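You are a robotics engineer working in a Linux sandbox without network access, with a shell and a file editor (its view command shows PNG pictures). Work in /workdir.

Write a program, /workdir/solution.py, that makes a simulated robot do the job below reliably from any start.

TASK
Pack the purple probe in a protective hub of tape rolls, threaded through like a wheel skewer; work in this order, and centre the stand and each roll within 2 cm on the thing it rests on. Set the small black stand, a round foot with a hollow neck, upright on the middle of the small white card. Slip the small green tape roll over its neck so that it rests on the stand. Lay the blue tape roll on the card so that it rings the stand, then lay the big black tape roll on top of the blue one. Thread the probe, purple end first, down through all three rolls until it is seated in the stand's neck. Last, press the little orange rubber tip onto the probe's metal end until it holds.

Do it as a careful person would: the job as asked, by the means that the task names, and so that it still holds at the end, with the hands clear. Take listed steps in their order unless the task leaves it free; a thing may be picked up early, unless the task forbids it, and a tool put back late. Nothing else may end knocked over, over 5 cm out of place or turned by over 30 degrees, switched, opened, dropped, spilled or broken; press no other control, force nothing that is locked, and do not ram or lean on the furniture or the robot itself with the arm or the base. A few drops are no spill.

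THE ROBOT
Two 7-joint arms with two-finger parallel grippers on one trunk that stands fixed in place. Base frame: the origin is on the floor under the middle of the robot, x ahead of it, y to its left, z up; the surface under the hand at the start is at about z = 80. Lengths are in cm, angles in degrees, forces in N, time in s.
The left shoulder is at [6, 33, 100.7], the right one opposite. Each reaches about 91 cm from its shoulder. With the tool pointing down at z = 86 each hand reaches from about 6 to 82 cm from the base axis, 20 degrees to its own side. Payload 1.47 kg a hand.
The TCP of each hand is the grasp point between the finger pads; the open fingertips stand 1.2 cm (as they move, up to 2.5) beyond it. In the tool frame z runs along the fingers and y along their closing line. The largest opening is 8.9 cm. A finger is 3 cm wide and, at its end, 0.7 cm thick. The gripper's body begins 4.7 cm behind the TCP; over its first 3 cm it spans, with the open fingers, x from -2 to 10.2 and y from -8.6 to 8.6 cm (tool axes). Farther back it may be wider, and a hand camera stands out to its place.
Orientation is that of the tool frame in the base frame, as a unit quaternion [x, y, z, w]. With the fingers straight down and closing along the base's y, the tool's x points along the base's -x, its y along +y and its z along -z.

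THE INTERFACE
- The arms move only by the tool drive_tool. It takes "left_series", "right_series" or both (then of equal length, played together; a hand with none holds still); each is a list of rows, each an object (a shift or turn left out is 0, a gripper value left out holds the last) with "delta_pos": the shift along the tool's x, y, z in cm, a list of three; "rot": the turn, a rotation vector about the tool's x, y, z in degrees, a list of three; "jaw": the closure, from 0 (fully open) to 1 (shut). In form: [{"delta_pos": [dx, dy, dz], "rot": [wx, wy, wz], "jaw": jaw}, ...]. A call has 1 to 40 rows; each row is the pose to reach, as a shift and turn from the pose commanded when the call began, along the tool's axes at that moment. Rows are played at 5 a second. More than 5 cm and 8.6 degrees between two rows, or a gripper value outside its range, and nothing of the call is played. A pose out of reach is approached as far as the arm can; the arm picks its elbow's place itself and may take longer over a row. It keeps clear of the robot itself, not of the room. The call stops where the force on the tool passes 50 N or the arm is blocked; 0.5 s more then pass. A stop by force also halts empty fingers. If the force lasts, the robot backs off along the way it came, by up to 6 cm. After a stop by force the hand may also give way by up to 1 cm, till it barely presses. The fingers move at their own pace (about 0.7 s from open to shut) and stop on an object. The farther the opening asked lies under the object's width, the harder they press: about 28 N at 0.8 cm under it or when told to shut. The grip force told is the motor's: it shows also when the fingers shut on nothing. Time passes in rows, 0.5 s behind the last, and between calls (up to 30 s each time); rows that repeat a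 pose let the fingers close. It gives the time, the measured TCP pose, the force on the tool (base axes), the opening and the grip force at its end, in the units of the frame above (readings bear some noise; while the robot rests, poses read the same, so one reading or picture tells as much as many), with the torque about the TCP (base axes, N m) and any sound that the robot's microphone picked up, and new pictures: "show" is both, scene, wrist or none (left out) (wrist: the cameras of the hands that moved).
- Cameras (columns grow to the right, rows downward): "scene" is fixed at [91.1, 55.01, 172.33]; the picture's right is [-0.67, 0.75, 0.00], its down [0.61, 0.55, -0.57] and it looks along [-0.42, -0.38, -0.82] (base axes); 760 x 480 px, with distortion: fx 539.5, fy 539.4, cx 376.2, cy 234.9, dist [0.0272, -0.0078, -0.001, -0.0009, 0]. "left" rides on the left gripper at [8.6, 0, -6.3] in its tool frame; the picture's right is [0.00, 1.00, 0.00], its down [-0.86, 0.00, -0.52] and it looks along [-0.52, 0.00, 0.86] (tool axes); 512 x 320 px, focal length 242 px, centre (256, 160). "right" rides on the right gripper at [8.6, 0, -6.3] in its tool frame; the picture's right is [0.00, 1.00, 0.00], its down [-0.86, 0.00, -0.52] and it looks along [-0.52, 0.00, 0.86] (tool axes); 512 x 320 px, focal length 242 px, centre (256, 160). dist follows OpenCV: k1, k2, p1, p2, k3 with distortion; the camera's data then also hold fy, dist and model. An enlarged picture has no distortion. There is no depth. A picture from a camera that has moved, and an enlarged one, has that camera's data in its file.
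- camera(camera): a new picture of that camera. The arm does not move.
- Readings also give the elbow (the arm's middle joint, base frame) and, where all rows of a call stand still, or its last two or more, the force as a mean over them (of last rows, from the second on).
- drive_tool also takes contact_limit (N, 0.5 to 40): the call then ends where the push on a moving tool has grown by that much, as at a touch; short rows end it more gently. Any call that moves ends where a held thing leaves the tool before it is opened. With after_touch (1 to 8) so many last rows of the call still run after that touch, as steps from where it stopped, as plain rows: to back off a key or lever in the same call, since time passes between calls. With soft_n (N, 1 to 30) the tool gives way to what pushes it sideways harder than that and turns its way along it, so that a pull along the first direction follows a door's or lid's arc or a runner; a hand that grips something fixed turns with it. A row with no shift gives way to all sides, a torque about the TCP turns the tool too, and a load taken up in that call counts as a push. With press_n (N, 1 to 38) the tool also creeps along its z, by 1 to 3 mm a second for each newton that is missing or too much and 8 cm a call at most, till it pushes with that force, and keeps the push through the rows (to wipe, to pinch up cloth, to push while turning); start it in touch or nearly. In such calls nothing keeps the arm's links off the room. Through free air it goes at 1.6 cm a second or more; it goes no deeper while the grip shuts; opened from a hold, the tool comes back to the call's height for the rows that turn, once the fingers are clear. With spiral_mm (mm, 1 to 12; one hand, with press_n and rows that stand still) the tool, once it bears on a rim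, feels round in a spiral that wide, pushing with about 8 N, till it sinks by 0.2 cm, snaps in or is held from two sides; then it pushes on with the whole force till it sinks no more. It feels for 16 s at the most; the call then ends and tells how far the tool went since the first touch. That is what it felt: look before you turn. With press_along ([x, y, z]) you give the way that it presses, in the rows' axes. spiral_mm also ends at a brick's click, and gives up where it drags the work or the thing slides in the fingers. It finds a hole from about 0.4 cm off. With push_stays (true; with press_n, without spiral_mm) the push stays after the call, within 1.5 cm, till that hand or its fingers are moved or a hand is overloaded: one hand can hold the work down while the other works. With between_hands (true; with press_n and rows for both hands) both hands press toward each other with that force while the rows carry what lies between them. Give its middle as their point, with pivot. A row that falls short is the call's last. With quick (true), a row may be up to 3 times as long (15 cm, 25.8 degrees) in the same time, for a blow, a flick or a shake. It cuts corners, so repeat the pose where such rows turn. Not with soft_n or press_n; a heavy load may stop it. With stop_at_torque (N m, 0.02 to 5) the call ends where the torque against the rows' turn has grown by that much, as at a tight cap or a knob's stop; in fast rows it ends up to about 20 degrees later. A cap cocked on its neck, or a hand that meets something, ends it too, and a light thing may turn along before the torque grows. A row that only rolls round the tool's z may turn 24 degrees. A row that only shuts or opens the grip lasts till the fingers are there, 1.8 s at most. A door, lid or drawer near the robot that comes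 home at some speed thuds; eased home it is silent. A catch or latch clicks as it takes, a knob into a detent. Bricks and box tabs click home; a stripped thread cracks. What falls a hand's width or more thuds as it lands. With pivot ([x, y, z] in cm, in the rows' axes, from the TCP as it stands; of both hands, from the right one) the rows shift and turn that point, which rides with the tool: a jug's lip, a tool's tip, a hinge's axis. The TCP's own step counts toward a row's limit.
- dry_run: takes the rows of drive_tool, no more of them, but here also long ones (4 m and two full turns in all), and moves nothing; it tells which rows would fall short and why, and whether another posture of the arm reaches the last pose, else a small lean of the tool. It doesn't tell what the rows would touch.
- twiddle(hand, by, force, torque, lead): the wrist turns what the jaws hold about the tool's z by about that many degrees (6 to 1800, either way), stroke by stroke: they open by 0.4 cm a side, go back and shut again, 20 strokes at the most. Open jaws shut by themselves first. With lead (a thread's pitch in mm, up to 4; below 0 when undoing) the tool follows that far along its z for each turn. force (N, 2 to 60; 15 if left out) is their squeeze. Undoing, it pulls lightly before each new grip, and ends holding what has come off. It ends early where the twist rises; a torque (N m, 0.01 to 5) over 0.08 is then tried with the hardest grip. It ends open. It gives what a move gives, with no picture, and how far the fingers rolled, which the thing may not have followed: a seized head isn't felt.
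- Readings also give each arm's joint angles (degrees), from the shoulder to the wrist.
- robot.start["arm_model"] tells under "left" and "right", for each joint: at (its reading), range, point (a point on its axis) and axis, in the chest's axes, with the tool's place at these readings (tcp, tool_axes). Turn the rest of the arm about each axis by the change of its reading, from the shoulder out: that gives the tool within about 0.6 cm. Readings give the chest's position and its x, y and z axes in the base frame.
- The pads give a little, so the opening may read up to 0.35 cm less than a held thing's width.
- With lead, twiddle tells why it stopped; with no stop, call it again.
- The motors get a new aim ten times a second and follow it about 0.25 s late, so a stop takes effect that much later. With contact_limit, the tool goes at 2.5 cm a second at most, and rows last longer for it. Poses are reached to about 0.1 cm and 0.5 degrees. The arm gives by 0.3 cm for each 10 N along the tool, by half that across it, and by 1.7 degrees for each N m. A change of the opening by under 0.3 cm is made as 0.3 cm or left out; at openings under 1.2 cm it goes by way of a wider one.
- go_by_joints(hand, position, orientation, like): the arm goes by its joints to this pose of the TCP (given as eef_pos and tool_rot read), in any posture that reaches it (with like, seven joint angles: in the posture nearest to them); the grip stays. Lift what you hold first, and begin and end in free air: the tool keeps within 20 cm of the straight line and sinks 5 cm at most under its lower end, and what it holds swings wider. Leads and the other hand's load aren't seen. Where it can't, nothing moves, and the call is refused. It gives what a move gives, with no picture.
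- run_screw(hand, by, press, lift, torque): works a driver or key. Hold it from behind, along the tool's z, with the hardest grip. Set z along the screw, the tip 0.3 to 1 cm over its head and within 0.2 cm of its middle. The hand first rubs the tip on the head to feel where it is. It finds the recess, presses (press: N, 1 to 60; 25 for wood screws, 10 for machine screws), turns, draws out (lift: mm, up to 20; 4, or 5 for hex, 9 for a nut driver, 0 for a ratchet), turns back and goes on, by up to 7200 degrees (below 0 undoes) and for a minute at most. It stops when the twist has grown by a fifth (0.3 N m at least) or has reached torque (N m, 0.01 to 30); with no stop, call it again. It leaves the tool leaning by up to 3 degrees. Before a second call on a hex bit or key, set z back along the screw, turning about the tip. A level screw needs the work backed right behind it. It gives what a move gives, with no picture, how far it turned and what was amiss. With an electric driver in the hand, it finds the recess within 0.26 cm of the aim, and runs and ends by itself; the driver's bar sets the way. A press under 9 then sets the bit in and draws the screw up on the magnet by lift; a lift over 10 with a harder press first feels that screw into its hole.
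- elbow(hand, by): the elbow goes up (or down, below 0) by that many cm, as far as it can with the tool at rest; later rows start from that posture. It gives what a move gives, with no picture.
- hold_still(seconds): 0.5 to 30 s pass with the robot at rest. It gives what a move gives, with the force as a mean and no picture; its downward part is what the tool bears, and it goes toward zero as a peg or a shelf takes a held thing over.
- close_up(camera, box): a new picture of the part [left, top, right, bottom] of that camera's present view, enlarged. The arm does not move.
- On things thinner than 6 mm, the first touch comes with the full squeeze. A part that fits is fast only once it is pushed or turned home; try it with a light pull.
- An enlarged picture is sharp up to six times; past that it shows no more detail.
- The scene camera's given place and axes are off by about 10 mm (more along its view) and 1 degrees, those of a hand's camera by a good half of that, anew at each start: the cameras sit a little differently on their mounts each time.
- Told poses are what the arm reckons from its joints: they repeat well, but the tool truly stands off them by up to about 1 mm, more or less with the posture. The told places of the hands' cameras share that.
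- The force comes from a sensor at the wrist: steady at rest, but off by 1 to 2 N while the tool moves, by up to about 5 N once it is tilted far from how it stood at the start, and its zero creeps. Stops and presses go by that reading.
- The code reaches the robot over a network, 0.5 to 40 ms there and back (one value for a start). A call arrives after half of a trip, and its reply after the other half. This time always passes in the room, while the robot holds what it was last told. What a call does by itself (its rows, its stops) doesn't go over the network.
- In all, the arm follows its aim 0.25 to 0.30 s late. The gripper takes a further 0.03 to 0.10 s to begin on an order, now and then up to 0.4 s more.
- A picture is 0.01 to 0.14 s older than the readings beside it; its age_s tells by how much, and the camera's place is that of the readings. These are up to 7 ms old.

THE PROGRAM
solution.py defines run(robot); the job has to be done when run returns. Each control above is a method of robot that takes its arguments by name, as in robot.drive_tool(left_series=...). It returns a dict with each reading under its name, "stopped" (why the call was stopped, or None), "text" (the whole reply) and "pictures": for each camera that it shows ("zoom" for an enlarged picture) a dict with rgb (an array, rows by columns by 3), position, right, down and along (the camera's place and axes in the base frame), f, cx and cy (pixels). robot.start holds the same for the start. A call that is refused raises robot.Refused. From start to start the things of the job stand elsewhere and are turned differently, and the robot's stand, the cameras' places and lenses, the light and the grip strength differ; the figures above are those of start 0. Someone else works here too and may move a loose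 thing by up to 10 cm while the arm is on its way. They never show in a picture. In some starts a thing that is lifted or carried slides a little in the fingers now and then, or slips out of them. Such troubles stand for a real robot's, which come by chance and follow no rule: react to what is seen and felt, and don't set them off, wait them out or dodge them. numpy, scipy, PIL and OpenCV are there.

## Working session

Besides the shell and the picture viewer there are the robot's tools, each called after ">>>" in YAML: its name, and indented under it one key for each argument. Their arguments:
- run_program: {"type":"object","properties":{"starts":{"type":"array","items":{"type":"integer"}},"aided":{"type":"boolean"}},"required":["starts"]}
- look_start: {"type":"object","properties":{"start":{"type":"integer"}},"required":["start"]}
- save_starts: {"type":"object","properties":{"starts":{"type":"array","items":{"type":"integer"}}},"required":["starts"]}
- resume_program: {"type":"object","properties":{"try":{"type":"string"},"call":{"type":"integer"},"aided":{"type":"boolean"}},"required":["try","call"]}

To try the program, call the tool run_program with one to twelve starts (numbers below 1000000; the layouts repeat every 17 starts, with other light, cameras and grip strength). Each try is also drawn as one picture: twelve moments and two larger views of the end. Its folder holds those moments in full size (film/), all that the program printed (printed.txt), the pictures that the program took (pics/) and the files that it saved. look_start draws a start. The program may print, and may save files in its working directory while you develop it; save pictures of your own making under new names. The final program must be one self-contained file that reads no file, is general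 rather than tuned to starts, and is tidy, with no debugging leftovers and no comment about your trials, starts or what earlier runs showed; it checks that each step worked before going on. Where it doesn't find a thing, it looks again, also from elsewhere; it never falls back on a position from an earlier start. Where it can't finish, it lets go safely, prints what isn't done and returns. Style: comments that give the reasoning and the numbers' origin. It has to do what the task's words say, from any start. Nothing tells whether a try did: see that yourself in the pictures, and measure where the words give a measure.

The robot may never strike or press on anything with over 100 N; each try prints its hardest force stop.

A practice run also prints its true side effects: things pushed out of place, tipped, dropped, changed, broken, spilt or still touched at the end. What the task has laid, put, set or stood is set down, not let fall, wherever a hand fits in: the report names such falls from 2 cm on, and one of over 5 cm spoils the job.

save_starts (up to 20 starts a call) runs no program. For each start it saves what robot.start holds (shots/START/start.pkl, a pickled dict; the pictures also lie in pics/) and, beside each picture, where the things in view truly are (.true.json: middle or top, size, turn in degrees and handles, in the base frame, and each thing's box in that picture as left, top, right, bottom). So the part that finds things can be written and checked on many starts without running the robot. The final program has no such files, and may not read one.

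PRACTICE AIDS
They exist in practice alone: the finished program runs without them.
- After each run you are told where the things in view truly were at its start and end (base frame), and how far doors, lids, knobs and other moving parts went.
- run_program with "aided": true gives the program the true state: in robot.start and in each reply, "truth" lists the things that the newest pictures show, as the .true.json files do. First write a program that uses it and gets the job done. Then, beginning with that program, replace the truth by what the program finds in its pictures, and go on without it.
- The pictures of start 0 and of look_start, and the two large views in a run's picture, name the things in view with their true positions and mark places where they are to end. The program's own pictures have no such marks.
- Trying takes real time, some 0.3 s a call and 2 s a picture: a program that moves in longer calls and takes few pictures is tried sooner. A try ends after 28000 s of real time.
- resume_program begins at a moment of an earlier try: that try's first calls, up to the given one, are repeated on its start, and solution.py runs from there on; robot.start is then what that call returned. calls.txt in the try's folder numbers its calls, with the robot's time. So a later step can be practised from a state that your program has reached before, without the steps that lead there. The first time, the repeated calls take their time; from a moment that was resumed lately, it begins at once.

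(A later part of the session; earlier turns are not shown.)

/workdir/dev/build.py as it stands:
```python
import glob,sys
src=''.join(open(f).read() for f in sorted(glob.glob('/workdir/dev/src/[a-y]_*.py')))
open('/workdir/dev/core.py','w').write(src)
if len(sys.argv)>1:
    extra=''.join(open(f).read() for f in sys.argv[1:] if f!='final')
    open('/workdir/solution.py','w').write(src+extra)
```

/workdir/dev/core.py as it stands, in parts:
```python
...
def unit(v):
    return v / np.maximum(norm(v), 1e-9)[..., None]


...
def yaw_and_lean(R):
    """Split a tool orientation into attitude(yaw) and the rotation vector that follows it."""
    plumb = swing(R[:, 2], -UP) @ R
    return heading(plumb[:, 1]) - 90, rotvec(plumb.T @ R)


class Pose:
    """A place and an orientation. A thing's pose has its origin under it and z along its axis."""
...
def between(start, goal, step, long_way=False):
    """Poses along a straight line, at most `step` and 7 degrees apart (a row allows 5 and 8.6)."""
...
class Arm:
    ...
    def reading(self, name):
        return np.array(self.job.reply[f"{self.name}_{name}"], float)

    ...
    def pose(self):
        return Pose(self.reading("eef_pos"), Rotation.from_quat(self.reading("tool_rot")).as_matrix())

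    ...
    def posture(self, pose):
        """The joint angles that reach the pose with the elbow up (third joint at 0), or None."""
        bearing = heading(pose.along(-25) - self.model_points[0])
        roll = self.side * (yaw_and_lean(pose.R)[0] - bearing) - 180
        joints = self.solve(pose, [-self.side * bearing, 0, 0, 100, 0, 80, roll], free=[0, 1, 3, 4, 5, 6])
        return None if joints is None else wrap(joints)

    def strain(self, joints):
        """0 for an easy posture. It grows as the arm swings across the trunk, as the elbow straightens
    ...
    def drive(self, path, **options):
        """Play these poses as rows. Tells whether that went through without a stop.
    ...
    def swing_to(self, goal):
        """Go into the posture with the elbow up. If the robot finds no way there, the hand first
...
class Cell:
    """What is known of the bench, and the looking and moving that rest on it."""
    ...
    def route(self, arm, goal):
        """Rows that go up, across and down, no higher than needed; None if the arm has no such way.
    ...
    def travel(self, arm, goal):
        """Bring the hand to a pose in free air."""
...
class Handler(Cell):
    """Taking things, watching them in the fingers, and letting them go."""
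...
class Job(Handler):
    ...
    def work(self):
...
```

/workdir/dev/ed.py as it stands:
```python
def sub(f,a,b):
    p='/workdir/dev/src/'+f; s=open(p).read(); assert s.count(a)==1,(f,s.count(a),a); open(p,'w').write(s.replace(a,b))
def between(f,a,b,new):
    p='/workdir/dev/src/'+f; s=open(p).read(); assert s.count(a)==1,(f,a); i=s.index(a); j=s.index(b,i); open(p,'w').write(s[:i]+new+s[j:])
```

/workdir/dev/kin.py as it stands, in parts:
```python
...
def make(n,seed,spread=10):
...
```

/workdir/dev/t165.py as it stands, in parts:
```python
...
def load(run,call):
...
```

```bash
cd /workdir; cat > dev/t_rise.py <<'EOF'
from kin import *
import kin
_rise=Cell.rise
def rise(s,arm):
    n=len(s.notes); p=arm.pose; j=arm.reading('joint angles'); _rise(s,arm)
    if len(s.notes)>n: print('  RISE',arm.name,p.p,yaw_and_lean(p.R),j,'->',arm.pose.p,arm.reading('joint angles'),arm.load and arm.load.name)
Cell.rise=rise
_bo=Handler.back_off
def bo(s,arm,*a):
    n=len(s.notes); p=arm.pose; j=arm.reading('joint angles'); _bo(s,arm,*a)
    if len(s.notes)>n: print('  BACK',arm.name,p.p,yaw_and_lean(p.R),j,'->',arm.pose.p,arm.reading('joint angles'))
Handler.back_off=bo
for n,seed in ((15,0),(8,0),(12,1),(8,5),(16,5),(13,7),(11,7)):
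    print(n,seed); job=make(n,seed)
    out=io.StringIO()
    with contextlib.redirect_stdout(out): job.work()
    L=out.getvalue().splitlines()
    for i,l in enumerate(L):
        if l.startswith('  '): print(l,'| next:',next(x for x in L[i:]+['end'] if not x.startswith('  '))[:20])
EOF
cd dev; timeout 500 python3 t_rise.py
```

```text
15 0
  RISE right [46.3 19.3 96.4] (np.float64(-105.0), array([0., 0., 0.])) [ 35.4  44.8  31.7  57.8 -21.9  82.6 -12.9] -> [ 46.3  19.3 104.1] [ 43.6  51.4  29.8  31.1 -23.3 100.5 -16.3] None | next: seat the probe in th
8 0
  BACK right [52.7 19.7 87.4] (np.float64(-45.0), array([0., 0., 0.])) [ 36.2  62.4  33.2  41.6 -29.4  81.7 -77.2] -> [52.7 19.7 92.5] [ 41.9  66.   31.8  24.1 -28.9  92.9 -80.7] | next: lay the black roll o
12 1
  BACK right [53.7 13.3 95.5] (np.float64(-105.0), array([0., 0., 0.])) [ 26.2  47.2  34.8  56.2 -24.9  82.9 -20.2] -> [ 53.7  13.3 102.6] [ 33.8  52.1  33.   33.3 -25.8  98.6 -23.5] | next: press the rubber tip
8 5
  BACK right [52.7 19.7 87.4] (np.float64(-45.0), array([0., 0., 0.])) [ 36.2  62.4  33.2  41.6 -29.4  81.7 -77.2] -> [52.7 19.7 92.5] [ 41.9  66.   31.8  24.1 -28.9  92.9 -80.7] | next: lay the black roll o
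  RISE right [52.7 19.7 92.5] (np.float64(-45.0), array([0., 0., 0.])) [ 41.9  66.   31.8  24.1 -28.9  92.9 -80.7] -> [52.7 19.7 92.5] [ 41.9  66.   31.8  24.1 -28.9  92.9 -80.7] None | next: seat the probe in th
16 5
  RISE right [49.6 17.6 96.4] (np.float64(-90.00000000000001), array([0., 0., 0.])) [ 33.2  47.8  32.9  53.  -23.8  84.7 -31. ] -> [ 49.6  17.6 102.2] [ 39.9  53.   31.2  32.  -24.8  98.5 -33.9] None | next: seat the probe in th
13 7
  RISE left [ 58.1 -10.6  93.4] (np.float64(-240.00000000000003), array([0., 0., 0.])) [ 24.1  51.7  33.8  51.5 -26.1  82.8  -9.8] -> [ 55.4 -10.6 104.2] [ 32.2  52.2  32.8  29.9 -26.  101.4 -11.8] None | next: lay the black roll o
  RISE left [ 46.7 -27.5  84. ] (np.float64(2.4640553064959363), array([  0., -18.,  -0.])) [ 39.8  64.3  46.4  53.9 -60.8  73.1 -95.7] -> [ 46.7 -27.5  98.7] [  53.7   64.8   45.2   21.4  -57.8   93.  -110.5] probe | next: seat the probe in th
11 7
  RISE right [48.7 17.6 96.4] (np.float64(-135.0), array([0., 0., 0.])) [ 26.3  50.   48.   55.7 -34.8  86.4  19.3] -> [ 48.7  17.6 104.1] [ 39.7  55.7  44.1  25.8 -36.5 104.2  13. ] None | next: seat the probe in th
```

```bash
cd /workdir/dev; python3 - <<'EOF'
from ed import *
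between('f_cell.py','''    def rise(self, arm):''','''    def travel(self''','''    def overhead(self, arm, pose):
        """The pose raised to where a move by the joints, which may sag 5 cm, stays clear of everything.
        The arm reaches less far up there, so the pose may have to come in toward the shoulder."""
        over = Pose([min(pose.p[0], 56), pose.p[1], max(pose.p[2], self.table + 26)], pose.R)
        inward = unit((arm.model_points[0] - over.p) * [1, 1, 0])
        return min((over + back * inward for back in range(0, 17, 4)),
                   key=lambda nearer: max(arm.strain(arm.posture(nearer)), 1))

    def rise(self, arm):
        if arm.pose.p[2] < self.table + 24:
            clear = self.overhead(arm, arm.pose)
            arm.drive(self.route(arm, clear) or between(arm.pose, clear, 2))

''')
between('f_cell.py','''            # The arm reaches less far up there than at the goal''','''            path = self.route(arm, goal)
        if path is None or not''','''            arm.swing_to(self.overhead(arm, goal))
''')
EOF
cd ..; python3 dev/build.py; sed -n '/def park/,/def visit/p' dev/core.py; (timeout 3000 python3 dev/kin.py 5 8 > /tmp/k0.txt 2>&1 &) ; (timeout 3000 python3 dev/kin.py 10 13 > /tmp/k1.txt 2>&1 &) ; sleep 575; cat /tmp/k0.txt /tmp/k1.txt
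```

```text
    def park(self, arm):
        """Take the hand out to its own side, beside the bench's front edge."""
        rest = Pose([30, 48 * arm.side, 108], attitude(110 * arm.side))
        if norm(arm.pose.p - rest.p) > 2:
            self.rise(arm)
            arm.swing_to(rest)

    def overhead(self, arm, pose):
        """The pose raised to where a move by the joints, which may sag 5 cm, stays clear of everything.
        The arm reaches less far up there, so the pose may have to come in toward the shoulder."""
        over = Pose([min(pose.p[0], 56), pose.p[1], max(pose.p[2], self.table + 26)], pose.R)
        inward = unit((arm.model_points[0] - over.p) * [1, 1, 0])
        return min((over + back * inward for back in range(0, 17, 4)),
                   key=lambda nearer: max(arm.strain(arm.posture(nearer)), 1))

    def rise(self, arm):
        if arm.pose.p[2] < self.table + 24:
            clear = self.overhead(arm, arm.pose)
            arm.drive(self.route(arm, clear) or between(arm.pose, clear, 2))

    def travel(self, arm, goal):
        """Bring the hand to a pose in free air."""
        other = self.arms[arm is self.left]
        if other.side * (other.pose.p[1] - goal.p[1]) < 60:
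            self.park(other)
        path = self.route(arm, goal)
        # On long ways the elbow drifts round; an empty hand doesn't let it go past 70 degrees.
        if path is None or (not arm.load and abs(arm.follow(path)[2]) > 70):
            self.rise(arm)
            arm.swing_to(self.overhead(arm, goal))
            path = self.route(arm, goal)
        if path is None or not arm.drive(path) or norm(arm.pose.p - goal.p) > 1:
            raise Setback(f"the {arm.name} hand did not get where it should")

    def visit(self, arm, goal):
8 5 {} {'short:release/back_off/line': 1}
seed 5 through
8 6 {} {'short:release/back_off/line': 1}
seed 6 through
8 7 {'lay the black roll on the blue one: not yet': 1} {}
1 10 {'press the rubber tip onto the probe: not yet': 1} {}
5 10 {} {'short:inspect_support/travel/rise': 1}
8 10 {} {'short:release/back_off/line': 1}
seed 10 through
8 11 {'lay the black roll on the blue one: not yet': 1} {}
12 11 {'seat the probe in the neck: not yet': 1} {}
seed 11 through
8 12 {'lay the black roll on the blue one: not yet': 1} {}
```

```bash
cd /workdir/dev; sed -i 's/for n,seed in (.*/for n,seed in ((5,10),):/' t_rise.py; timeout 500 python3 t_rise.py; sleep 60; cat /tmp/k0.txt /tmp/k1.txt | tail -12
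```

```text
5 10
  RISE left [62.  26.2 83.6] (np.float64(15.000000000000014), array([0., 0., 0.])) [ -25.6   32.2   37.7  103.2  -24.1   52.9 -142.3] -> [ 44.2  28.  101.8] [ -38.3  -23.9   39.1  126.2   15.6   73.3 -171.3] green roll | next: slip the green roll 
8 7 {'lay the black roll on the blue one: not yet': 1} {}
16 7 {'lay the black roll on the blue one: not yet': 1} {}
seed 7 through
1 10 {'press the rubber tip onto the probe: not yet': 1} {}
5 10 {} {'short:inspect_support/travel/rise': 1}
8 10 {} {'short:release/back_off/line': 1}
seed 10 through
8 11 {'lay the black roll on the blue one: not yet': 1} {}
12 11 {'seat the probe in the neck: not yet': 1} {}
seed 11 through
8 12 {'lay the black roll on the blue one: not yet': 1} {}
seed 12 through
```

```bash
cd /workdir/dev; python3 - <<'EOF'
from ed import *
between('f_cell.py','''    def overhead(self''','''    def rise(self''','''    def overhead(self, arm, pose):
        """The pose raised to where a move by the joints, which may sag 5 cm, stays clear of everything.
        The arm reaches less far up there, so it comes in till the elbow is bent by 40 degrees."""
        over = Pose([min(pose.p[0], 56), pose.p[1], max(pose.p[2], self.table + 26)], pose.R)
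        inward = unit((arm.model_points[0] - over.p) * [1, 1, 0])
        for nearer in (over + back * inward for back in range(0, 17, 4)):
            joints = arm.posture(nearer)
            if joints is not None and joints[3] > 40:
                return nearer
        return over

''')
sub('f_cell.py','''    def rise(self, arm):
        if arm''','''    def rise(self, arm):
        """Lift the hand out from among the things."""
        if arm''')
EOF
cd ..; python3 dev/build.py; (timeout 3000 python3 dev/kin.py 10 12 > /tmp/k0.txt 2>&1 &) ; (timeout 3000 python3 dev/kin.py 13 15 > /tmp/k1.txt 2>&1 &) ; sleep 500; cat /tmp/k0.txt /tmp/k1.txt; cd dev; python3 build.py hook.py
```

```text
1 10 {'press the rubber tip onto the probe: not yet': 1} {}
8 10 {} {'short:release/back_off/line': 1}
seed 10 through
8 11 {'lay the black roll on the blue one: not yet': 1} {}
12 11 {'seat the probe in the neck: not yet': 1} {}
seed 11 through
8 13 {} {'short:release/back_off/line': 1}
seed 13 through
0 14 {"STUCK Stuck('no hand gets at the rubber tip')": 1} {}
2 14 {'slip the green roll over its neck: not yet': 1} {}
8 14 {'lay the black roll on the blue one: not yet': 1} {}
seed 14 through
```

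>>> run_program:
  starts: [165,176,177,178,179,180,181,182,183,184,185,186]

```text
start 165: the program ran to its end; ended at 338 s after 174 calls; force stops 0; side effects: none; picture: runs/050_start165/film.png
truly, at the start (base frame, cm): probe stand middle [67.3, 3.0, 82.7], turned -66.0 degrees; test log card middle [49.8, 12.8, 80.0], turned -133.0 degrees; insulating tape middle [65.0, 15.6, 80.9], turned -104.0 degrees; masking tape middle [53.7, 50.0, 81.2], turned 68.0 degrees; duct tape middle [54.4, -41.6, 82.4], turned -105.0 degrees; touch probe middle [50.6, -15.0, 80.8], turned -90.0 degrees; probe stand well top [67.3, 3.0, 80.8], turned -66.0 degrees; rubber tip middle [68.0, -7.0, 81.1], turned -90.0 degrees
truly, at the end (base frame, cm): probe stand middle [50.2, 12.9, 82.8], turned -67.0 degrees; test log card middle [49.8, 12.8, 80.0], turned -133.0 degrees; insulating tape middle [50.5, 12.9, 82.3], turned -103.0 degrees; masking tape middle [49.9, 12.8, 81.3], turned 69.0 degrees; duct tape middle [50.6, 12.6, 85.0], turned -101.0 degrees; touch probe middle [50.3, 13.0, 87.3], turned 126.0 degrees; rubber tip middle [50.3, 13.0, 93.8], turned -89.0 degrees
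truly, parts that move: plus jog button slides from 0 (shut) to 4 (open) mm: -0 at the start, -0 to -0 on the way, -0 at the end; stop knob slides from 0 (shut) to 8 (open) mm: 0 at the start, 0 to 0 on the way, 0 at the end; minus jog button slides from 0 (shut) to 4 (open) mm: -0 at the start, -0 to -0 on the way, -0 at the end; sweep button slides from 0 (shut) to 4 (open) mm: -0 at the start, -0 to -0 on the way, -0 at the end; home button slides from 0 (shut) to 4 (open) mm: -0 at the start, -0 to -0 on the way, -0 at the end; angle dial turns from -120 (shut) to 120 (open) degrees: 120 at the start, 120 to 120 on the way, 120 at the end; speed dial turns from -40 (shut) to 40 (open) degrees: 40 at the start, 40 to 40 on the way, 40 at the end; go button slides from 0 (shut) to 4 (open) mm: -0 at the start, -0 to -0 on the way, -0 at the end
set the stand on the card: done
slip the green roll over its neck: done
lay the blue roll round the stand: done
lay the black roll on the blue one: done
seat the probe in the neck: done
press the rubber tip onto the probe: done
All steps are done.

start 176: the program ran to its end; ended at 346 s after 172 calls; force stops 0; side effects: none; picture: runs/050_start176/film.png
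truly, at the start (base frame, cm): probe stand middle [66.1, 2.2, 82.7], turned 19.0 degrees; test log card middle [44.3, -7.4, 80.0], turned -172.0 degrees; insulating tape middle [48.5, 12.3, 80.9], turned 50.0 degrees; masking tape middle [50.6, 27.4, 81.2], turned 67.0 degrees; duct tape middle [38.9, -46.9, 82.4], turned 93.0 degrees; touch probe middle [40.6, -15.0, 80.8], turned -90.0 degrees; probe stand well top [66.1, 2.2, 80.8], turned 19.0 degrees; log button middle [63.7, -28.5, 85.2], slid to -0.0 (shut 0.0, open 0.4); meter switch middle [66.3, -21.7, 85.7], turned to 60.0 degrees (shut 0.0, open 60.0); rubber tip middle [58.0, -7.0, 81.1], turned -90.0 degrees; tare button middle [67.5, -26.3, 85.2], slid to -0.0 (shut 0.0, open 0.4); clear button middle [67.5, -30.7, 85.2], slid to -0.0 (shut 0.0, open 0.4); unit dial middle [66.3, -35.3, 85.7], turned to -40.0 degrees (shut -40.0, open 40.0); minus jog button middle [64.2, 36.3, 85.6], slid to -0.0 (shut 0.0, open 0.4); 20 g test weight middle [64.0, -46.3, 81.9], turned -90.0 degrees; 50 g test weight middle [64.0, -49.1, 82.2], turned -90.0 degrees
truly, at the end (base frame, cm): probe stand middle [44.4, -7.5, 82.8], turned 16.0 degrees; test log card middle [44.3, -7.4, 80.0], turned -172.0 degrees; insulating tape middle [44.6, -7.7, 82.3], turned 48.0 degrees; masking tape middle [44.3, -7.3, 81.3], turned 61.0 degrees; duct tape middle [44.4, -7.2, 85.0], turned 102.0 degrees; touch probe middle [44.5, -7.6, 87.3], turned -38.0 degrees; go button middle [64.2, 48.7, 85.6], slid to -0.0 (shut 0.0, open 0.4); home button middle [64.2, 44.7, 85.6], slid to -0.0 (shut 0.0, open 0.4); sweep button middle [64.2, 40.7, 85.6], slid to -0.0 (shut 0.0, open 0.4); minus jog button middle [64.2, 36.3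, 85.6], slid to -0.0 (shut 0.0, open 0.4); 100 g test weight middle [64.0, -52.5, 82.6], turned -90.0 degrees; 50 g test weight middle [64.0, -49.1, 82.2], turned -90.0 degrees; 20 g test weight middle [64.0, -46.3, 81.9], turned -90.0 degrees; 200 g test weight middle [64.0, -56.5, 83.1], turned -90.0 degrees; weight block middle [64.0, -51.9, 80.8], turned -90.0 degrees; plus jog button middle [64.2, 32.3, 85.6], slid to -0.0 (shut 0.0, open 0.4)
truly, parts that move: log button slides from 0 (shut) to 4 (open) mm: -0 at the start, -0 to -0 on the way, -0 at the end; meter switch turns from 0 (shut) to 60 (open) degrees: 60 at the start, 60 to 60 on the way, 60 at the end; tare button slides from 0 (shut) to 4 (open) mm: -0 at the start, -0 to -0 on the way, -0 at the end; clear button slides from 0 (shut) to 4 (open) mm: -0 at the start, -0 to -0 on the way, -0 at the end; unit dial turns from -40 (shut) to 40 (open) degrees: -40 at the start, -40 to -40 on the way, -40 at the end; minus jog button slides from 0 (shut) to 4 (open) mm: -0 at the start, -0 to -0 on the way, -0 at the end; sweep button slides from 0 (shut) to 4 (open) mm: -0 at the start, -0 to -0 on the way, -0 at the end; speed dial turns from -40 (shut) to 40 (open) degrees: 40 at the start, 40 to 40 on the way, 40 at the end
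set the stand on the card: done
slip the green roll over its neck: done
lay the blue roll round the stand: done
lay the black roll on the blue one: done
seat the probe in the neck: done
press the rubber tip onto the probe: done
All steps are done.

start 177: the program ran to its end; ended at 312 s after 160 calls; force stops 0; side effects: none; picture: runs/050_start177/film.png
truly, at the start (base frame, cm): probe stand middle [62.0, 6.7, 82.7], turned 70.0 degrees; test log card middle [41.4, -2.7, 80.0], turned -73.0 degrees; insulating tape middle [46.2, 16.0, 80.9], turned -137.0 degrees; masking tape middle [44.0, 35.7, 81.2], turned 147.0 degrees; duct tape middle [50.1, -46.1, 82.4], turned -144.0 degrees; touch probe middle [40.6, -20.0, 80.8], turned -90.0 degrees; probe stand well top [62.0, 6.7, 80.8], turned 70.0 degrees; plus jog button middle [64.2, 27.3, 85.6], slid to -0.0 (shut 0.0, open 0.4); minus jog button middle [64.2, 31.3, 85.6], slid to -0.0 (shut 0.0, open 0.4); sweep button middle [64.2, 35.7, 85.6], slid to -0.0 (shut 0.0, open 0.4); stop knob middle [69.3, 24.9, 87.9], slid to 0.0 (shut 0.0, open 0.8); home button middle [64.2, 39.7, 85.6], slid to -0.0 (shut 0.0, open 0.4); rubber tip middle [58.0, -12.0, 81.1], turned -90.0 degrees; speed dial middle [68.9, 37.3, 86.1], turned to 40.0 degrees (shut -40.0, open 40.0); angle dial middle [73.1, 30.7, 86.1], turned to 120.0 degrees (shut -120.0, open 120.0); meter switch middle [66.3, -26.7, 85.7], turned to 60.0 degrees (shut 0.0, open 60.0)
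truly, at the end (base frame, cm): probe stand middle [41.7, -2.8, 82.8], turned 73.0 degrees; test log card middle [41.4, -2.7, 80.0], turned -73.0 degrees; insulating tape middle [42.0, -2.9, 82.3], turned -137.0 degrees; masking tape middle [41.3, -2.7, 81.3], turned 144.0 degrees; duct tape middle [41.7, -2.9, 85.0], turned -145.0 degrees; touch probe middle [41.8, -2.8, 87.3], turned -58.0 degrees; go button middle [64.2, 43.7, 85.6], slid to -0.0 (shut 0.0, open 0.4); home button middle [64.2, 39.7, 85.6], slid to -0.0 (shut 0.0, open 0.4); sweep button middle [64.2, 35.7, 85.6], slid to -0.0 (shut 0.0, open 0.4); 20 g test weight middle [64.0, -51.3, 81.9], turned -90.0 degrees; 50 g test weight middle [64.0, -54.1, 82.2], turned -90.0 degrees; log button middle [63.7, -33.5, 85.2], slid to -0.0 (shut 0.0, open 0.4); unit dial middle [66.3, -40.3, 85.7], turned to -40.0 degrees (shut -40.0, open 40.0); 100 g test weight middle [64.0, -57.5, 82.6], turned -90.0 degrees; minus jog button middle [64.2, 31.3, 85.6], slid to -0.0 (shut 0.0, open 0.4); 200 g test weight middle [64.0, -61.5, 83.1], turned -90.0 degrees
truly, parts that move: plus jog button slides from 0 (shut) to 4 (open) mm: -0 at the start, -0 to -0 on the way, -0 at the end; minus jog button slides from 0 (shut) to 4 (open) mm: -0 at the start, -0 to -0 on the way, -0 at the end; sweep button slides from 0 (shut) to 4 (open) mm: -0 at the start, -0 to -0 on the way, -0 at the end; stop knob slides from 0 (shut) to 8 (open) mm: 0 at the start, 0 to 0 on the way, 0 at the end; home button slides from 0 (shut) to 4 (open) mm: -0 at the start, -0 to -0 on the way, -0 at the end; speed dial turns from -40 (shut) to 40 (open) degrees: 40 at the start, 40 to 40 on the way, 40 at the end; angle dial turns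 from -120 (shut) to 120 (open) degrees: 120 at the start, 120 to 120 on the way, 120 at the end; meter switch turns from 0 (shut) to 60 (open) degrees: 60 at the start, 60 to 60 on the way, 60 at the end
set the stand on the card: done
slip the green roll over its neck: done
lay the blue roll round the stand: done
lay the black roll on the blue one: done
seat the probe in the neck: done
press the rubber tip onto the probe: done
All steps are done.

start 178: the program ran to its end; ended at 381 s after 192 calls; force stops 0; side effects: none; picture: runs/050_start178/film.png
truly, at the start (base frame, cm): probe stand middle [75.1, -7.0, 82.7], turned 80.0 degrees; test log card middle [56.0, 23.0, 80.0], turned 97.0 degrees; insulating tape middle [56.2, 12.5, 80.9], turned -169.0 degrees; masking tape middle [51.2, 43.7, 81.2], turned 15.0 degrees; duct tape middle [53.8, -44.5, 82.4], turned -139.0 degrees; touch probe middle [50.6, -10.0, 80.8], turned -90.0 degrees; probe stand well top [75.1, -7.0, 80.8], turned 80.0 degrees; plus jog button middle [74.2, 37.3, 85.6], slid to -0.0 (shut 0.0, open 0.4); minus jog button middle [74.2, 41.3, 85.6], slid to -0.0 (shut 0.0, open 0.4)
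truly, at the end (base frame, cm): probe stand middle [56.1, 23.2, 82.8], turned 117.0 degrees; test log card middle [56.0, 23.0, 80.0], turned 97.0 degrees; insulating tape middle [56.4, 23.3, 82.3], turned -171.0 degrees; masking tape middle [55.8, 23.0, 81.3], turned 20.0 degrees; duct tape middle [55.9, 23.1, 85.0], turned -83.0 degrees; touch probe middle [56.2, 23.2, 87.3], turned -4.0 degrees; probe stand well top [56.1, 23.2, 80.9], turned 117.0 degrees; rubber tip middle [56.2, 23.2, 93.8], turned -83.0 degrees
truly, parts that move: plus jog button slides from 0 (shut) to 4 (open) mm: -0 at the start, -0 to -0 on the way, -0 at the end; minus jog button slides from 0 (shut) to 4 (open) mm: -0 at the start, -0 to -0 on the way, -0 at the end; stop knob slides from 0 (shut) to 8 (open) mm: 0 at the start, 0 to 0 on the way, 0 at the end; angle dial turns from -120 (shut) to 120 (open) degrees: 120 at the start, 120 to 120 on the way, 120 at the end; turntable turns from 0 (shut) to 90 (open) degrees: 90 at the start, 90 to 90 on the way, 90 at the end; sweep button slides from 0 (shut) to 4 (open) mm: -0 at the start, -0 to -0 on the way, -0 at the end; home button slides from 0 (shut) to 4 (open) mm: -0 at the start, -0 to -0 on the way, -0 at the end; speed dial turns from -40 (shut) to 40 (open) degrees: 40 at the start, 40 to 40 on the way, 40 at the end
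set the stand on the card: done
slip the green roll over its neck: done
lay the blue roll round the stand: done
lay the black roll on the blue one: done
the probe slipped out of the fingers; trying again
seat the probe in the neck: done
press the rubber tip onto the probe: done
All steps are done.

start 179: the program ran to its end; ended at 435 s after 209 calls; force stops 0; side effects: none; picture: runs/050_start179/film.png
truly, at the start (base frame, cm): probe stand middle [66.8, 2.8, 82.7], turned -78.0 degrees; test log card middle [44.8, 9.9, 80.0], turned 121.0 degrees; insulating tape middle [53.6, 37.5, 80.9], turned -33.0 degrees; masking tape middle [38.4, 48.5, 81.2], turned 101.0 degrees; duct tape middle [50.0, -43.6, 82.4], turned 119.0 degrees; touch probe middle [40.6, -15.0, 80.8], turned -90.0 degrees; probe stand well top [66.8, 2.8, 80.8], turned -78.0 degrees; 200 g test weight middle [64.0, -56.5, 83.1], turned -90.0 degrees; 100 g test weight middle [64.0, -52.5, 82.6], turned -90.0 degrees; plus jog button middle [64.2, 32.3, 85.6], slid to -0.0 (shut 0.0, open 0.4); 50 g test weight middle [64.0, -49.1, 82.2], turned -90.0 degrees; 500 g test weight middle [63.5, -65.0, 83.1], turned -90.0 degrees; weight block middle [64.0, -51.9, 80.8], turned -90.0 degrees; 20 g test weight middle [64.0, -46.3, 81.9], turned -90.0 degrees; minus jog button middle [64.2, 36.3, 85.6], slid to -0.0 (shut 0.0, open 0.4); stop knob middle [69.3, 29.9, 87.9], slid to 0.0 (shut 0.0, open 0.8)
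truly, at the end (base frame, cm): probe stand middle [44.7, 9.9, 82.8], turned -78.0 degrees; test log card middle [44.8, 9.9, 80.0], turned 121.0 degrees; insulating tape middle [44.5, 9.7, 82.3], turned -37.0 degrees; masking tape middle [44.9, 10.1, 81.3], turned 101.0 degrees; duct tape middle [44.9, 10.2, 85.0], turned 109.0 degrees; touch probe middle [44.7, 9.9, 87.3], turned -40.0 degrees; probe stand well top [44.7, 9.9, 80.9], turned -78.0 degrees; go button middle [64.2, 48.7, 85.6], slid to -0.0 (shut 0.0, open 0.4); home button middle [64.2, 44.7, 85.6], slid to -0.0 (shut 0.0, open 0.4); sweep button middle [64.2, 40.7, 85.6], slid to -0.0 (shut 0.0, open 0.4); minus jog button middle [64.2, 36.3, 85.6], slid to -0.0 (shut 0.0, open 0.4); 100 g test weight middle [64.0, -52.5, 82.6], turned -90.0 degrees; 50 g test weight middle [64.0, -49.1, 82.2], turned -90.0 degrees; 20 g test weight middle [64.0, -46.3, 81.9], turned -90.0 degrees; 200 g test weight middle [64.0, -56.5, 83.1], turned -90.0 degrees; rubber tip middle [44.7, 9.9, 93.8], turned -87.0 degrees
truly, parts that move: plus jog button slides from 0 (shut) to 4 (open) mm: -0 at the start, -0 to -0 on the way, -0 at the end; minus jog button slides from 0 (shut) to 4 (open) mm: -0 at the start, -0 to -0 on the way, -0 at the end; stop knob slides from 0 (shut) to 8 (open) mm: 0 at the start, 0 to 0 on the way, 0 at the end; sweep button slides from 0 (shut) to 4 (open) mm: -0 at the start, -0 to -0 on the way, -0 at the end; turntable turns from 0 (shut) to 90 (open) degrees: 90 at the start, 90 to 90 on the way, 90 at the end; angle dial turns from -120 (shut) to 120 (open) degrees: 120 at the start, 120 to 120 on the way, 120 at the end; force plate slides from 0 (shut) to 0 (open) mm: -0 at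 the start, -0 to -0 on the way, -0 at the end; meter switch turns from 0 (shut) to 60 (open) degrees: 60 at the start, 60 to 60 on the way, 60 at the end
the stand slipped out of the fingers; trying again
set the stand on the card: done
slip the green roll over its neck: done
lay the blue roll round the stand: done
the black roll slipped out of the fingers; trying again
lay the black roll on the blue one: done
seat the probe in the neck: done
press the rubber tip onto the probe: done
All steps are done.

start 180: the program ran to its end; ended at 344 s after 178 calls; force stops 0; side effects: none; picture: runs/050_start180/film.png
truly, at the start (base frame, cm): probe stand middle [69.1, -4.1, 82.7], turned -85.0 degrees; test log card middle [50.0, 6.7, 80.0], turned 163.0 degrees; insulating tape middle [61.0, 24.1, 80.9], turned 175.0 degrees; masking tape middle [60.4, 39.8, 81.2], turned -41.0 degrees; duct tape middle [45.3, -28.6, 82.4], turned 91.0 degrees; touch probe middle [45.6, -10.0, 80.8], turned -90.0 degrees; probe stand well top [69.1, -4.1, 80.8], turned -85.0 degrees; plus jog button middle [69.2, 37.3, 85.6], slid to -0.0 (shut 0.0, open 0.4); rubber tip middle [63.0, -2.0, 81.1], turned -90.0 degrees; stop knob middle [74.3, 34.9, 87.9], slid to 0.0 (shut 0.0, open 0.8); log button middle [68.7, -23.5, 85.2], slid to -0.0 (shut 0.0, open 0.4); meter switch middle [71.3, -16.7, 85.7], turned to 60.0 degrees (shut 0.0, open 60.0); sweep button middle [69.2, 45.7, 85.6], slid to -0.0 (shut 0.0, open 0.4)
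truly, at the end (base frame, cm): probe stand middle [50.2, 6.7, 82.8], turned -91.0 degrees; test log card middle [50.0, 6.7, 80.0], turned 163.0 degrees; insulating tape middle [50.3, 6.5, 82.3], turned 172.0 degrees; masking tape middle [49.9, 6.8, 81.3], turned -45.0 degrees; duct tape middle [50.4, 6.9, 85.0], turned 82.0 degrees; touch probe middle [50.0, 6.5, 87.3], turned -45.0 degrees
truly, parts that move: plus jog button slides from 0 (shut) to 4 (open) mm: -0 at the start, -0 to -0 on the way, -0 at the end; stop knob slides from 0 (shut) to 8 (open) mm: 0 at the start, 0 to 0 on the way, 0 at the end; log button slides from 0 (shut) to 4 (open) mm: -0 at the start, -0 to -0 on the way, -0 at the end; meter switch turns from 0 (shut) to 60 (open) degrees: 60 at the start, 60 to 60 on the way, 60 at the end; sweep button slides from 0 (shut) to 4 (open) mm: -0 at the start, -0 to -0 on the way, -0 at the end; turntable turns from 0 (shut) to 90 (open) degrees: 90 at the start, 90 to 90 on the way, 90 at the end; force plate slides from 0 (shut) to 0 (open) mm: -0 at the start, -0 to -0 on the way, -0 at the end; angle dial turns from -120 (shut) to 120 (open) degrees: 120 at the start, 120 to 120 on the way, 120 at the end
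set the stand on the card: done
slip the green roll over its neck: done
lay the blue roll round the stand: done
lay the black roll on the blue one: done
seat the probe in the neck: done
press the rubber tip onto the probe: done
All steps are done.

start 181: the program ran to its end; ended at 328 s after 165 calls; force stops 0; side effects: none; picture: runs/050_start181/film.png
truly, at the start (base frame, cm): probe stand middle [65.4, 11.2, 82.7], turned 25.0 degrees; test log card middle [49.3, 12.9, 80.0], turned 113.0 degrees; insulating tape middle [51.7, 27.4, 80.9], turned 19.0 degrees; masking tape middle [54.6, 41.7, 81.2], turned -151.0 degrees; duct tape middle [43.0, -26.0, 82.4], turned -174.0 degrees; touch probe middle [45.6, -15.0, 80.8], turned -90.0 degrees; probe stand well top [65.4, 11.2, 80.8], turned 25.0 degrees; rubber tip middle [63.0, -7.0, 81.1], turned -90.0 degrees; meter switch middle [71.3, -21.7, 85.7], turned to 60.0 degrees (shut 0.0, open 60.0); log button middle [68.7, -28.5, 85.2], slid to -0.0 (shut 0.0, open 0.4); tare button middle [72.5, -26.3, 85.2], slid to -0.0 (shut 0.0, open 0.4)
truly, at the end (base frame, cm): probe stand middle [49.4, 12.8, 82.8], turned 25.0 degrees; test log card middle [49.3, 12.9, 80.0], turned 113.0 degrees; insulating tape middle [49.7, 12.9, 82.3], turned 21.0 degrees; masking tape middle [49.1, 12.6, 81.3], turned -152.0 degrees; duct tape middle [49.9, 13.2, 85.0], turned -180.0 degrees; touch probe middle [49.4, 12.7, 87.3], turned -44.0 degrees; probe stand well top [49.4, 12.8, 80.9], turned 25.0 degrees; rubber tip middle [49.4, 12.7, 93.8], turned -85.0 degrees
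truly, parts that move: meter switch turns from 0 (shut) to 60 (open) degrees: 60 at the start, 60 to 60 on the way, 60 at the end; log button slides from 0 (shut) to 4 (open) mm: -0 at the start, -0 to -0 on the way, -0 at the end; tare button slides from 0 (shut) to 4 (open) mm: -0 at the start, -0 to -0 on the way, -0 at the end; stop knob slides from 0 (shut) to 8 (open) mm: 0 at the start, 0 to 0 on the way, 0 at the end; plus jog button slides from 0 (shut) to 4 (open) mm: -0 at the start, -0 to -0 on the way, -0 at the end; minus jog button slides from 0 (shut) to 4 (open) mm: -0 at the start, -0 to -0 on the way, -0 at the end; sweep button slides from 0 (shut) to 4 (open) mm: -0 at the start, -0 to -0 on the way, -0 at the end; angle dial turns from -120 (shut) to 120 (open) degrees: 120 at the start, 120 to 120 on the way, 120 at the end
set the stand on the card: done
slip the green roll over its neck: done
lay the blue roll round the stand: done
lay the black roll on the blue one: done
seat the probe in the neck: done
press the rubber tip onto the probe: done
All steps are done.

start 182: the program ran to its end; ended at 326 s after 165 calls; force stops 0; side effects: none; picture: runs/050_start182/film.png
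truly, at the start (base frame, cm): probe stand middle [67.3, 3.0, 82.7], turned -66.0 degrees; test log card middle [49.8, 12.8, 80.0], turned -133.0 degrees; insulating tape middle [65.0, 15.6, 80.9], turned -104.0 degrees; masking tape middle [53.7, 50.0, 81.2], turned 68.0 degrees; duct tape middle [54.4, -41.6, 82.4], turned -105.0 degrees; touch probe middle [50.6, -15.0, 80.8], turned -90.0 degrees; probe stand well top [67.3, 3.0, 80.8], turned -66.0 degrees; rubber tip middle [68.0, -7.0, 81.1], turned -90.0 degrees; plus jog button middle [74.2, 32.3, 85.6], slid to -0.0 (shut 0.0, open 0.4)
truly, at the end (base frame, cm): probe stand middle [50.1, 12.8, 82.8], turned -59.0 degrees; test log card middle [49.8, 12.8, 80.0], turned -133.0 degrees; insulating tape middle [50.3, 13.0, 82.3], turned -105.0 degrees; masking tape middle [49.8, 12.6, 81.3], turned 67.0 degrees; duct tape middle [50.3, 13.3, 85.0], turned -101.0 degrees; touch probe middle [50.0, 12.7, 87.3], turned -29.0 degrees; probe stand well top [50.1, 12.8, 80.9], turned -59.0 degrees; rubber tip middle [50.0, 12.7, 93.8], turned -84.0 degrees
truly, parts that move: plus jog button slides from 0 (shut) to 4 (open) mm: -0 at the start, -0 to -0 on the way, -0 at the end; stop knob slides from 0 (shut) to 8 (open) mm: 0 at the start, 0 to 0 on the way, 0 at the end; minus jog button slides from 0 (shut) to 4 (open) mm: -0 at the start, -0 to -0 on the way, -0 at the end; sweep button slides from 0 (shut) to 4 (open) mm: -0 at the start, -0 to -0 on the way, -0 at the end; turntable turns from 0 (shut) to 90 (open) degrees: 90 at the start, 90 to 90 on the way, 90 at the end; home button slides from 0 (shut) to 4 (open) mm: -0 at the start, -0 to -0 on the way, -0 at the end; angle dial turns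 from -120 (shut) to 120 (open) degrees: 120 at the start, 120 to 120 on the way, 120 at the end; speed dial turns from -40 (shut) to 40 (open) degrees: 40 at the start, 40 to 40 on the way, 40 at the end
set the stand on the card: done
slip the green roll over its neck: done
lay the blue roll round the stand: done
lay the black roll on the blue one: done
seat the probe in the neck: done
press the rubber tip onto the probe: done
All steps are done.

start 183: the program ran to its end; ended at 370 s after 192 calls; force stops 0; side effects: none; picture: runs/050_start183/film.png
truly, at the start (base frame, cm): probe stand middle [71.5, -0.3, 82.7], turned 135.0 degrees; test log card middle [53.0, -4.8, 80.0], turned 51.0 degrees; insulating tape middle [57.2, 11.3, 80.9], turned -84.0 degrees; masking tape middle [57.5, 42.7, 81.2], turned 77.0 degrees; duct tape middle [56.7, -39.1, 82.4], turned -18.0 degrees; touch probe middle [45.6, -20.0, 80.8], turned -90.0 degrees; probe stand well top [71.5, -0.3, 80.8], turned 135.0 degrees; rubber tip middle [63.0, -12.0, 81.1], turned -90.0 degrees; plus jog button middle [69.2, 27.3, 85.6], slid to -0.0 (shut 0.0, open 0.4); minus jog button middle [69.2, 31.3, 85.6], slid to -0.0 (shut 0.0, open 0.4)
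truly, at the end (base frame, cm): probe stand middle [53.2, -4.7, 82.8], turned 130.0 degrees; test log card middle [53.0, -4.8, 80.0], turned 51.0 degrees; insulating tape middle [53.5, -4.8, 82.3], turned -84.0 degrees; masking tape middle [52.8, -4.5, 81.3], turned 67.0 degrees; duct tape middle [53.2, -4.4, 85.0], turned -15.0 degrees; touch probe middle [53.0, -4.6, 87.3], turned -20.0 degrees
truly, parts that move: plus jog button slides from 0 (shut) to 4 (open) mm: -0 at the start, -0 to -0 on the way, -0 at the end; minus jog button slides from 0 (shut) to 4 (open) mm: -0 at the start, -0 to -0 on the way, -0 at the end; meter switch turns from 0 (shut) to 60 (open) degrees: 60 at the start, 60 to 60 on the way, 60 at the end; turntable turns from 0 (shut) to 90 (open) degrees: 90 at the start, 90 to 90 on the way, 90 at the end; force plate slides from 0 (shut) to 0 (open) mm: -0 at the start, -0 to -0 on the way, -0 at the end; log button slides from 0 (shut) to 4 (open) mm: -0 at the start, -0 to -0 on the way, -0 at the end; tare button slides from 0 (shut) to 4 (open) mm: -0 at the start, -0 to -0 on the way, -0 at the end; stop knob slides from 0 (shut) to 8 (open) mm: 0 at the start, 0 to 0 on the way, 0 at the end
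set the stand on the card: done
slip the green roll over its neck: done
lay the blue roll round the stand: done
lay the black roll on the blue one: done
seat the probe in the neck: done
Stopped: the rubber tip sits on the probe but was not seen to hold.
Not done: press the rubber tip onto the probe.

start 184: the program ran to its end; ended at 371 s after 187 calls; force stops 0; side effects: none; picture: runs/050_start184/film.png
truly, at the start (base frame, cm): probe stand middle [70.4, 4.5, 82.7], turned -111.0 degrees; test log card middle [47.1, 4.8, 80.0], turned 170.0 degrees; insulating tape middle [57.9, 17.4, 80.9], turned -24.0 degrees; masking tape middle [54.3, 32.1, 81.2], turned -44.0 degrees; duct tape middle [52.1, -36.7, 82.4], turned 45.0 degrees; touch probe middle [45.6, -15.0, 80.8], turned -90.0 degrees; probe stand well top [70.4, 4.5, 80.8], turned -111.0 degrees; rubber tip middle [63.0, -7.0, 81.1], turned -90.0 degrees; meter switch middle [71.3, -21.7, 85.7], turned to 60.0 degrees (shut 0.0, open 60.0); log button middle [68.7, -28.5, 85.2], slid to -0.0 (shut 0.0, open 0.4); plus jog button middle [69.2, 32.3, 85.6], slid to -0.0 (shut 0.0, open 0.4); minus jog button middle [69.2, 36.3, 85.6], slid to -0.0 (shut 0.0, open 0.4); tare button middle [72.5, -26.3, 85.2], slid to -0.0 (shut 0.0, open 0.4); stop knob middle [74.3, 29.9, 87.9], slid to 0.0 (shut 0.0, open 0.8); clear button middle [72.5, -30.7, 85.2], slid to -0.0 (shut 0.0, open 0.4); sweep button middle [69.2, 40.7, 85.6], slid to -0.0 (shut 0.0, open 0.4)
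truly, at the end (base frame, cm): probe stand middle [47.3, 4.8, 82.8], turned -112.0 degrees; test log card middle [47.1, 4.8, 80.0], turned 170.0 degrees; insulating tape middle [47.3, 4.8, 82.3], turned -19.0 degrees; masking tape middle [47.1, 4.9, 81.3], turned -37.0 degrees; duct tape middle [47.5, 5.0, 85.0], turned 42.0 degrees; touch probe middle [47.4, 4.7, 87.3], turned -45.0 degrees; probe stand well top [47.3, 4.8, 80.9], turned -112.0 degrees
truly, parts that move: meter switch turns from 0 (shut) to 60 (open) degrees: 60 at the start, 60 to 60 on the way, 60 at the end; log button slides from 0 (shut) to 4 (open) mm: -0 at the start, -0 to -0 on the way, -0 at the end; plus jog button slides from 0 (shut) to 4 (open) mm: -0 at the start, -0 to -0 on the way, -0 at the end; minus jog button slides from 0 (shut) to 4 (open) mm: -0 at the start, -0 to -0 on the way, -0 at the end; tare button slides from 0 (shut) to 4 (open) mm: -0 at the start, -0 to -0 on the way, -0 at the end; stop knob slides from 0 (shut) to 8 (open) mm: 0 at the start, 0 to 0 on the way, 0 at the end; clear button slides from 0 (shut) to 4 (open) mm: -0 at the start, -0 to -0 on the way, -0 at the end; sweep button slides from 0 (shut) to 4 (open) mm: -0 at the start, -0 to -0 on the way, -0 at the end
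set the stand on the card: done
slip the green roll over its neck: done
lay the blue roll round the stand: done
lay the black roll on the blue one: done
seat the probe in the neck: done
press the rubber tip onto the probe: done
All steps are done.

start 185: the program ran to its end; ended at 351 s after 176 calls; force stops 0; side effects: none; picture: runs/050_start185/film.png
truly, at the start (base frame, cm): probe stand middle [76.4, 7.5, 82.7], turned 11.0 degrees; test log card middle [50.7, 18.1, 80.0], turned 47.0 degrees; insulating tape middle [48.9, 3.0, 80.9], turned 66.0 degrees; masking tape middle [58.4, 36.5, 81.2], turned -29.0 degrees; duct tape middle [59.9, -44.7, 82.4], turned -157.0 degrees; touch probe middle [50.6, -15.0, 80.8], turned -90.0 degrees; probe stand well top [76.4, 7.5, 80.8], turned 11.0 degrees; rubber tip middle [68.0, -7.0, 81.1], turned -90.0 degrees; log button middle [73.7, -28.5, 85.2], slid to -0.0 (shut 0.0, open 0.4); plus jog button middle [74.2, 32.3, 85.6], slid to -0.0 (shut 0.0, open 0.4); meter switch middle [76.3, -21.7, 85.7], turned to 60.0 degrees (shut 0.0, open 60.0); minus jog button middle [74.2, 36.3, 85.6], slid to -0.0 (shut 0.0, open 0.4); tare button middle [77.5, -26.3, 85.2], slid to -0.0 (shut 0.0, open 0.4); stop knob middle [79.3, 29.9, 87.9], slid to 0.0 (shut 0.0, open 0.8); clear button middle [77.5, -30.7, 85.2], slid to -0.0 (shut 0.0, open 0.4); sweep button middle [74.2, 40.7, 85.6], slid to -0.0 (shut 0.0, open 0.4)
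truly, at the end (base frame, cm): probe stand middle [50.7, 18.0, 82.8], turned 28.0 degrees; test log card middle [50.7, 18.1, 80.0], turned 47.0 degrees; insulating tape middle [50.7, 18.0, 82.3], turned 78.0 degrees; masking tape middle [50.6, 18.2, 81.3], turned -33.0 degrees; duct tape middle [50.8, 18.1, 85.0], turned -156.0 degrees; touch probe middle [50.7, 17.8, 87.3], turned -179.0 degrees; probe stand well top [50.7, 18.0, 80.9], turned 28.0 degrees; rubber tip middle [50.7, 17.8, 93.8], turned -21.0 degrees
truly, parts that move: log button slides from 0 (shut) to 4 (open) mm: -0 at the start, -0 to -0 on the way, -0 at the end; plus jog button slides from 0 (shut) to 4 (open) mm: -0 at the start, -0 to -0 on the way, -0 at the end; meter switch turns from 0 (shut) to 60 (open) degrees: 60 at the start, 60 to 60 on the way, 60 at the end; minus jog button slides from 0 (shut) to 4 (open) mm: -0 at the start, -0 to -0 on the way, -0 at the end; tare button slides from 0 (shut) to 4 (open) mm: -0 at the start, -0 to -0 on the way, -0 at the end; stop knob slides from 0 (shut) to 8 (open) mm: 0 at the start, 0 to 0 on the way, 0 at the end; clear button slides from 0 (shut) to 4 (open) mm: -0 at the start, -0 to -0 on the way, -0 at the end; sweep button slides from 0 (shut) to 4 (open) mm: -0 at the start, -0 to -0 on the way, -0 at the end
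set the stand on the card: done
slip the green roll over its neck: done
lay the blue roll round the stand: done
lay the black roll on the blue one: done
seat the probe in the neck: done
press the rubber tip onto the probe: done
All steps are done.

start 186: the program ran to its end; ended at 381 s after 188 calls; force stops 0; side effects: none; picture: runs/050_start186/film.png
truly, at the start (base frame, cm): probe stand middle [75.1, 5.5, 82.7], turned -129.0 degrees; test log card middle [54.2, 17.6, 80.0], turned -113.0 degrees; insulating tape middle [64.6, 42.5, 80.9], turned 93.0 degrees; masking tape middle [68.7, 19.9, 81.2], turned 75.0 degrees; duct tape middle [53.0, -44.6, 82.4], turned 163.0 degrees; touch probe middle [50.6, -10.0, 80.8], turned -90.0 degrees; probe stand well top [75.1, 5.5, 80.8], turned -129.0 degrees; rubber tip middle [68.0, -2.0, 81.1], turned -90.0 degrees; plus jog button middle [74.2, 37.3, 85.6], slid to -0.0 (shut 0.0, open 0.4)
truly, at the end (base frame, cm): probe stand middle [54.3, 17.7, 82.8], turned -160.0 degrees; test log card middle [54.2, 17.6, 80.0], turned -113.0 degrees; insulating tape middle [54.3, 17.7, 82.3], turned 36.0 degrees; masking tape middle [53.9, 17.6, 81.3], turned 79.0 degrees; duct tape middle [53.9, 17.7, 85.0], turned -175.0 degrees; touch probe middle [54.2, 17.8, 87.3], turned -152.0 degrees; rubber tip middle [54.2, 17.8, 93.8], turned -37.0 degrees
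truly, parts that move: plus jog button slides from 0 (shut) to 4 (open) mm: -0 at the start, -0 to -0 on the way, -0 at the end; stop knob slides from 0 (shut) to 8 (open) mm: 0 at the start, 0 to 0 on the way, 0 at the end; minus jog button slides from 0 (shut) to 4 (open) mm: -0 at the start, -0 to -0 on the way, -0 at the end; sweep button slides from 0 (shut) to 4 (open) mm: -0 at the start, -0 to -0 on the way, -0 at the end; angle dial turns from -120 (shut) to 120 (open) degrees: 120 at the start, 120 to 120 on the way, 120 at the end; turntable turns from 0 (shut) to 90 (open) degrees: 90 at the start, 90 to 90 on the way, 90 at the end; force plate slides from 0 (shut) to 0 (open) mm: -0 at the start, -0 to -0 on the way, -0 at the end; home button slides from 0 (shut) to 4 (open) mm: -0 at the start, -0 to -0 on the way, -0 at the end
set the stand on the card: done
slip the green roll over its neck: done
lay the blue roll round the stand: done
lay the black roll on the blue one: done
seat the probe in the neck: done
press the rubber tip onto the probe: done
All steps are done.
```

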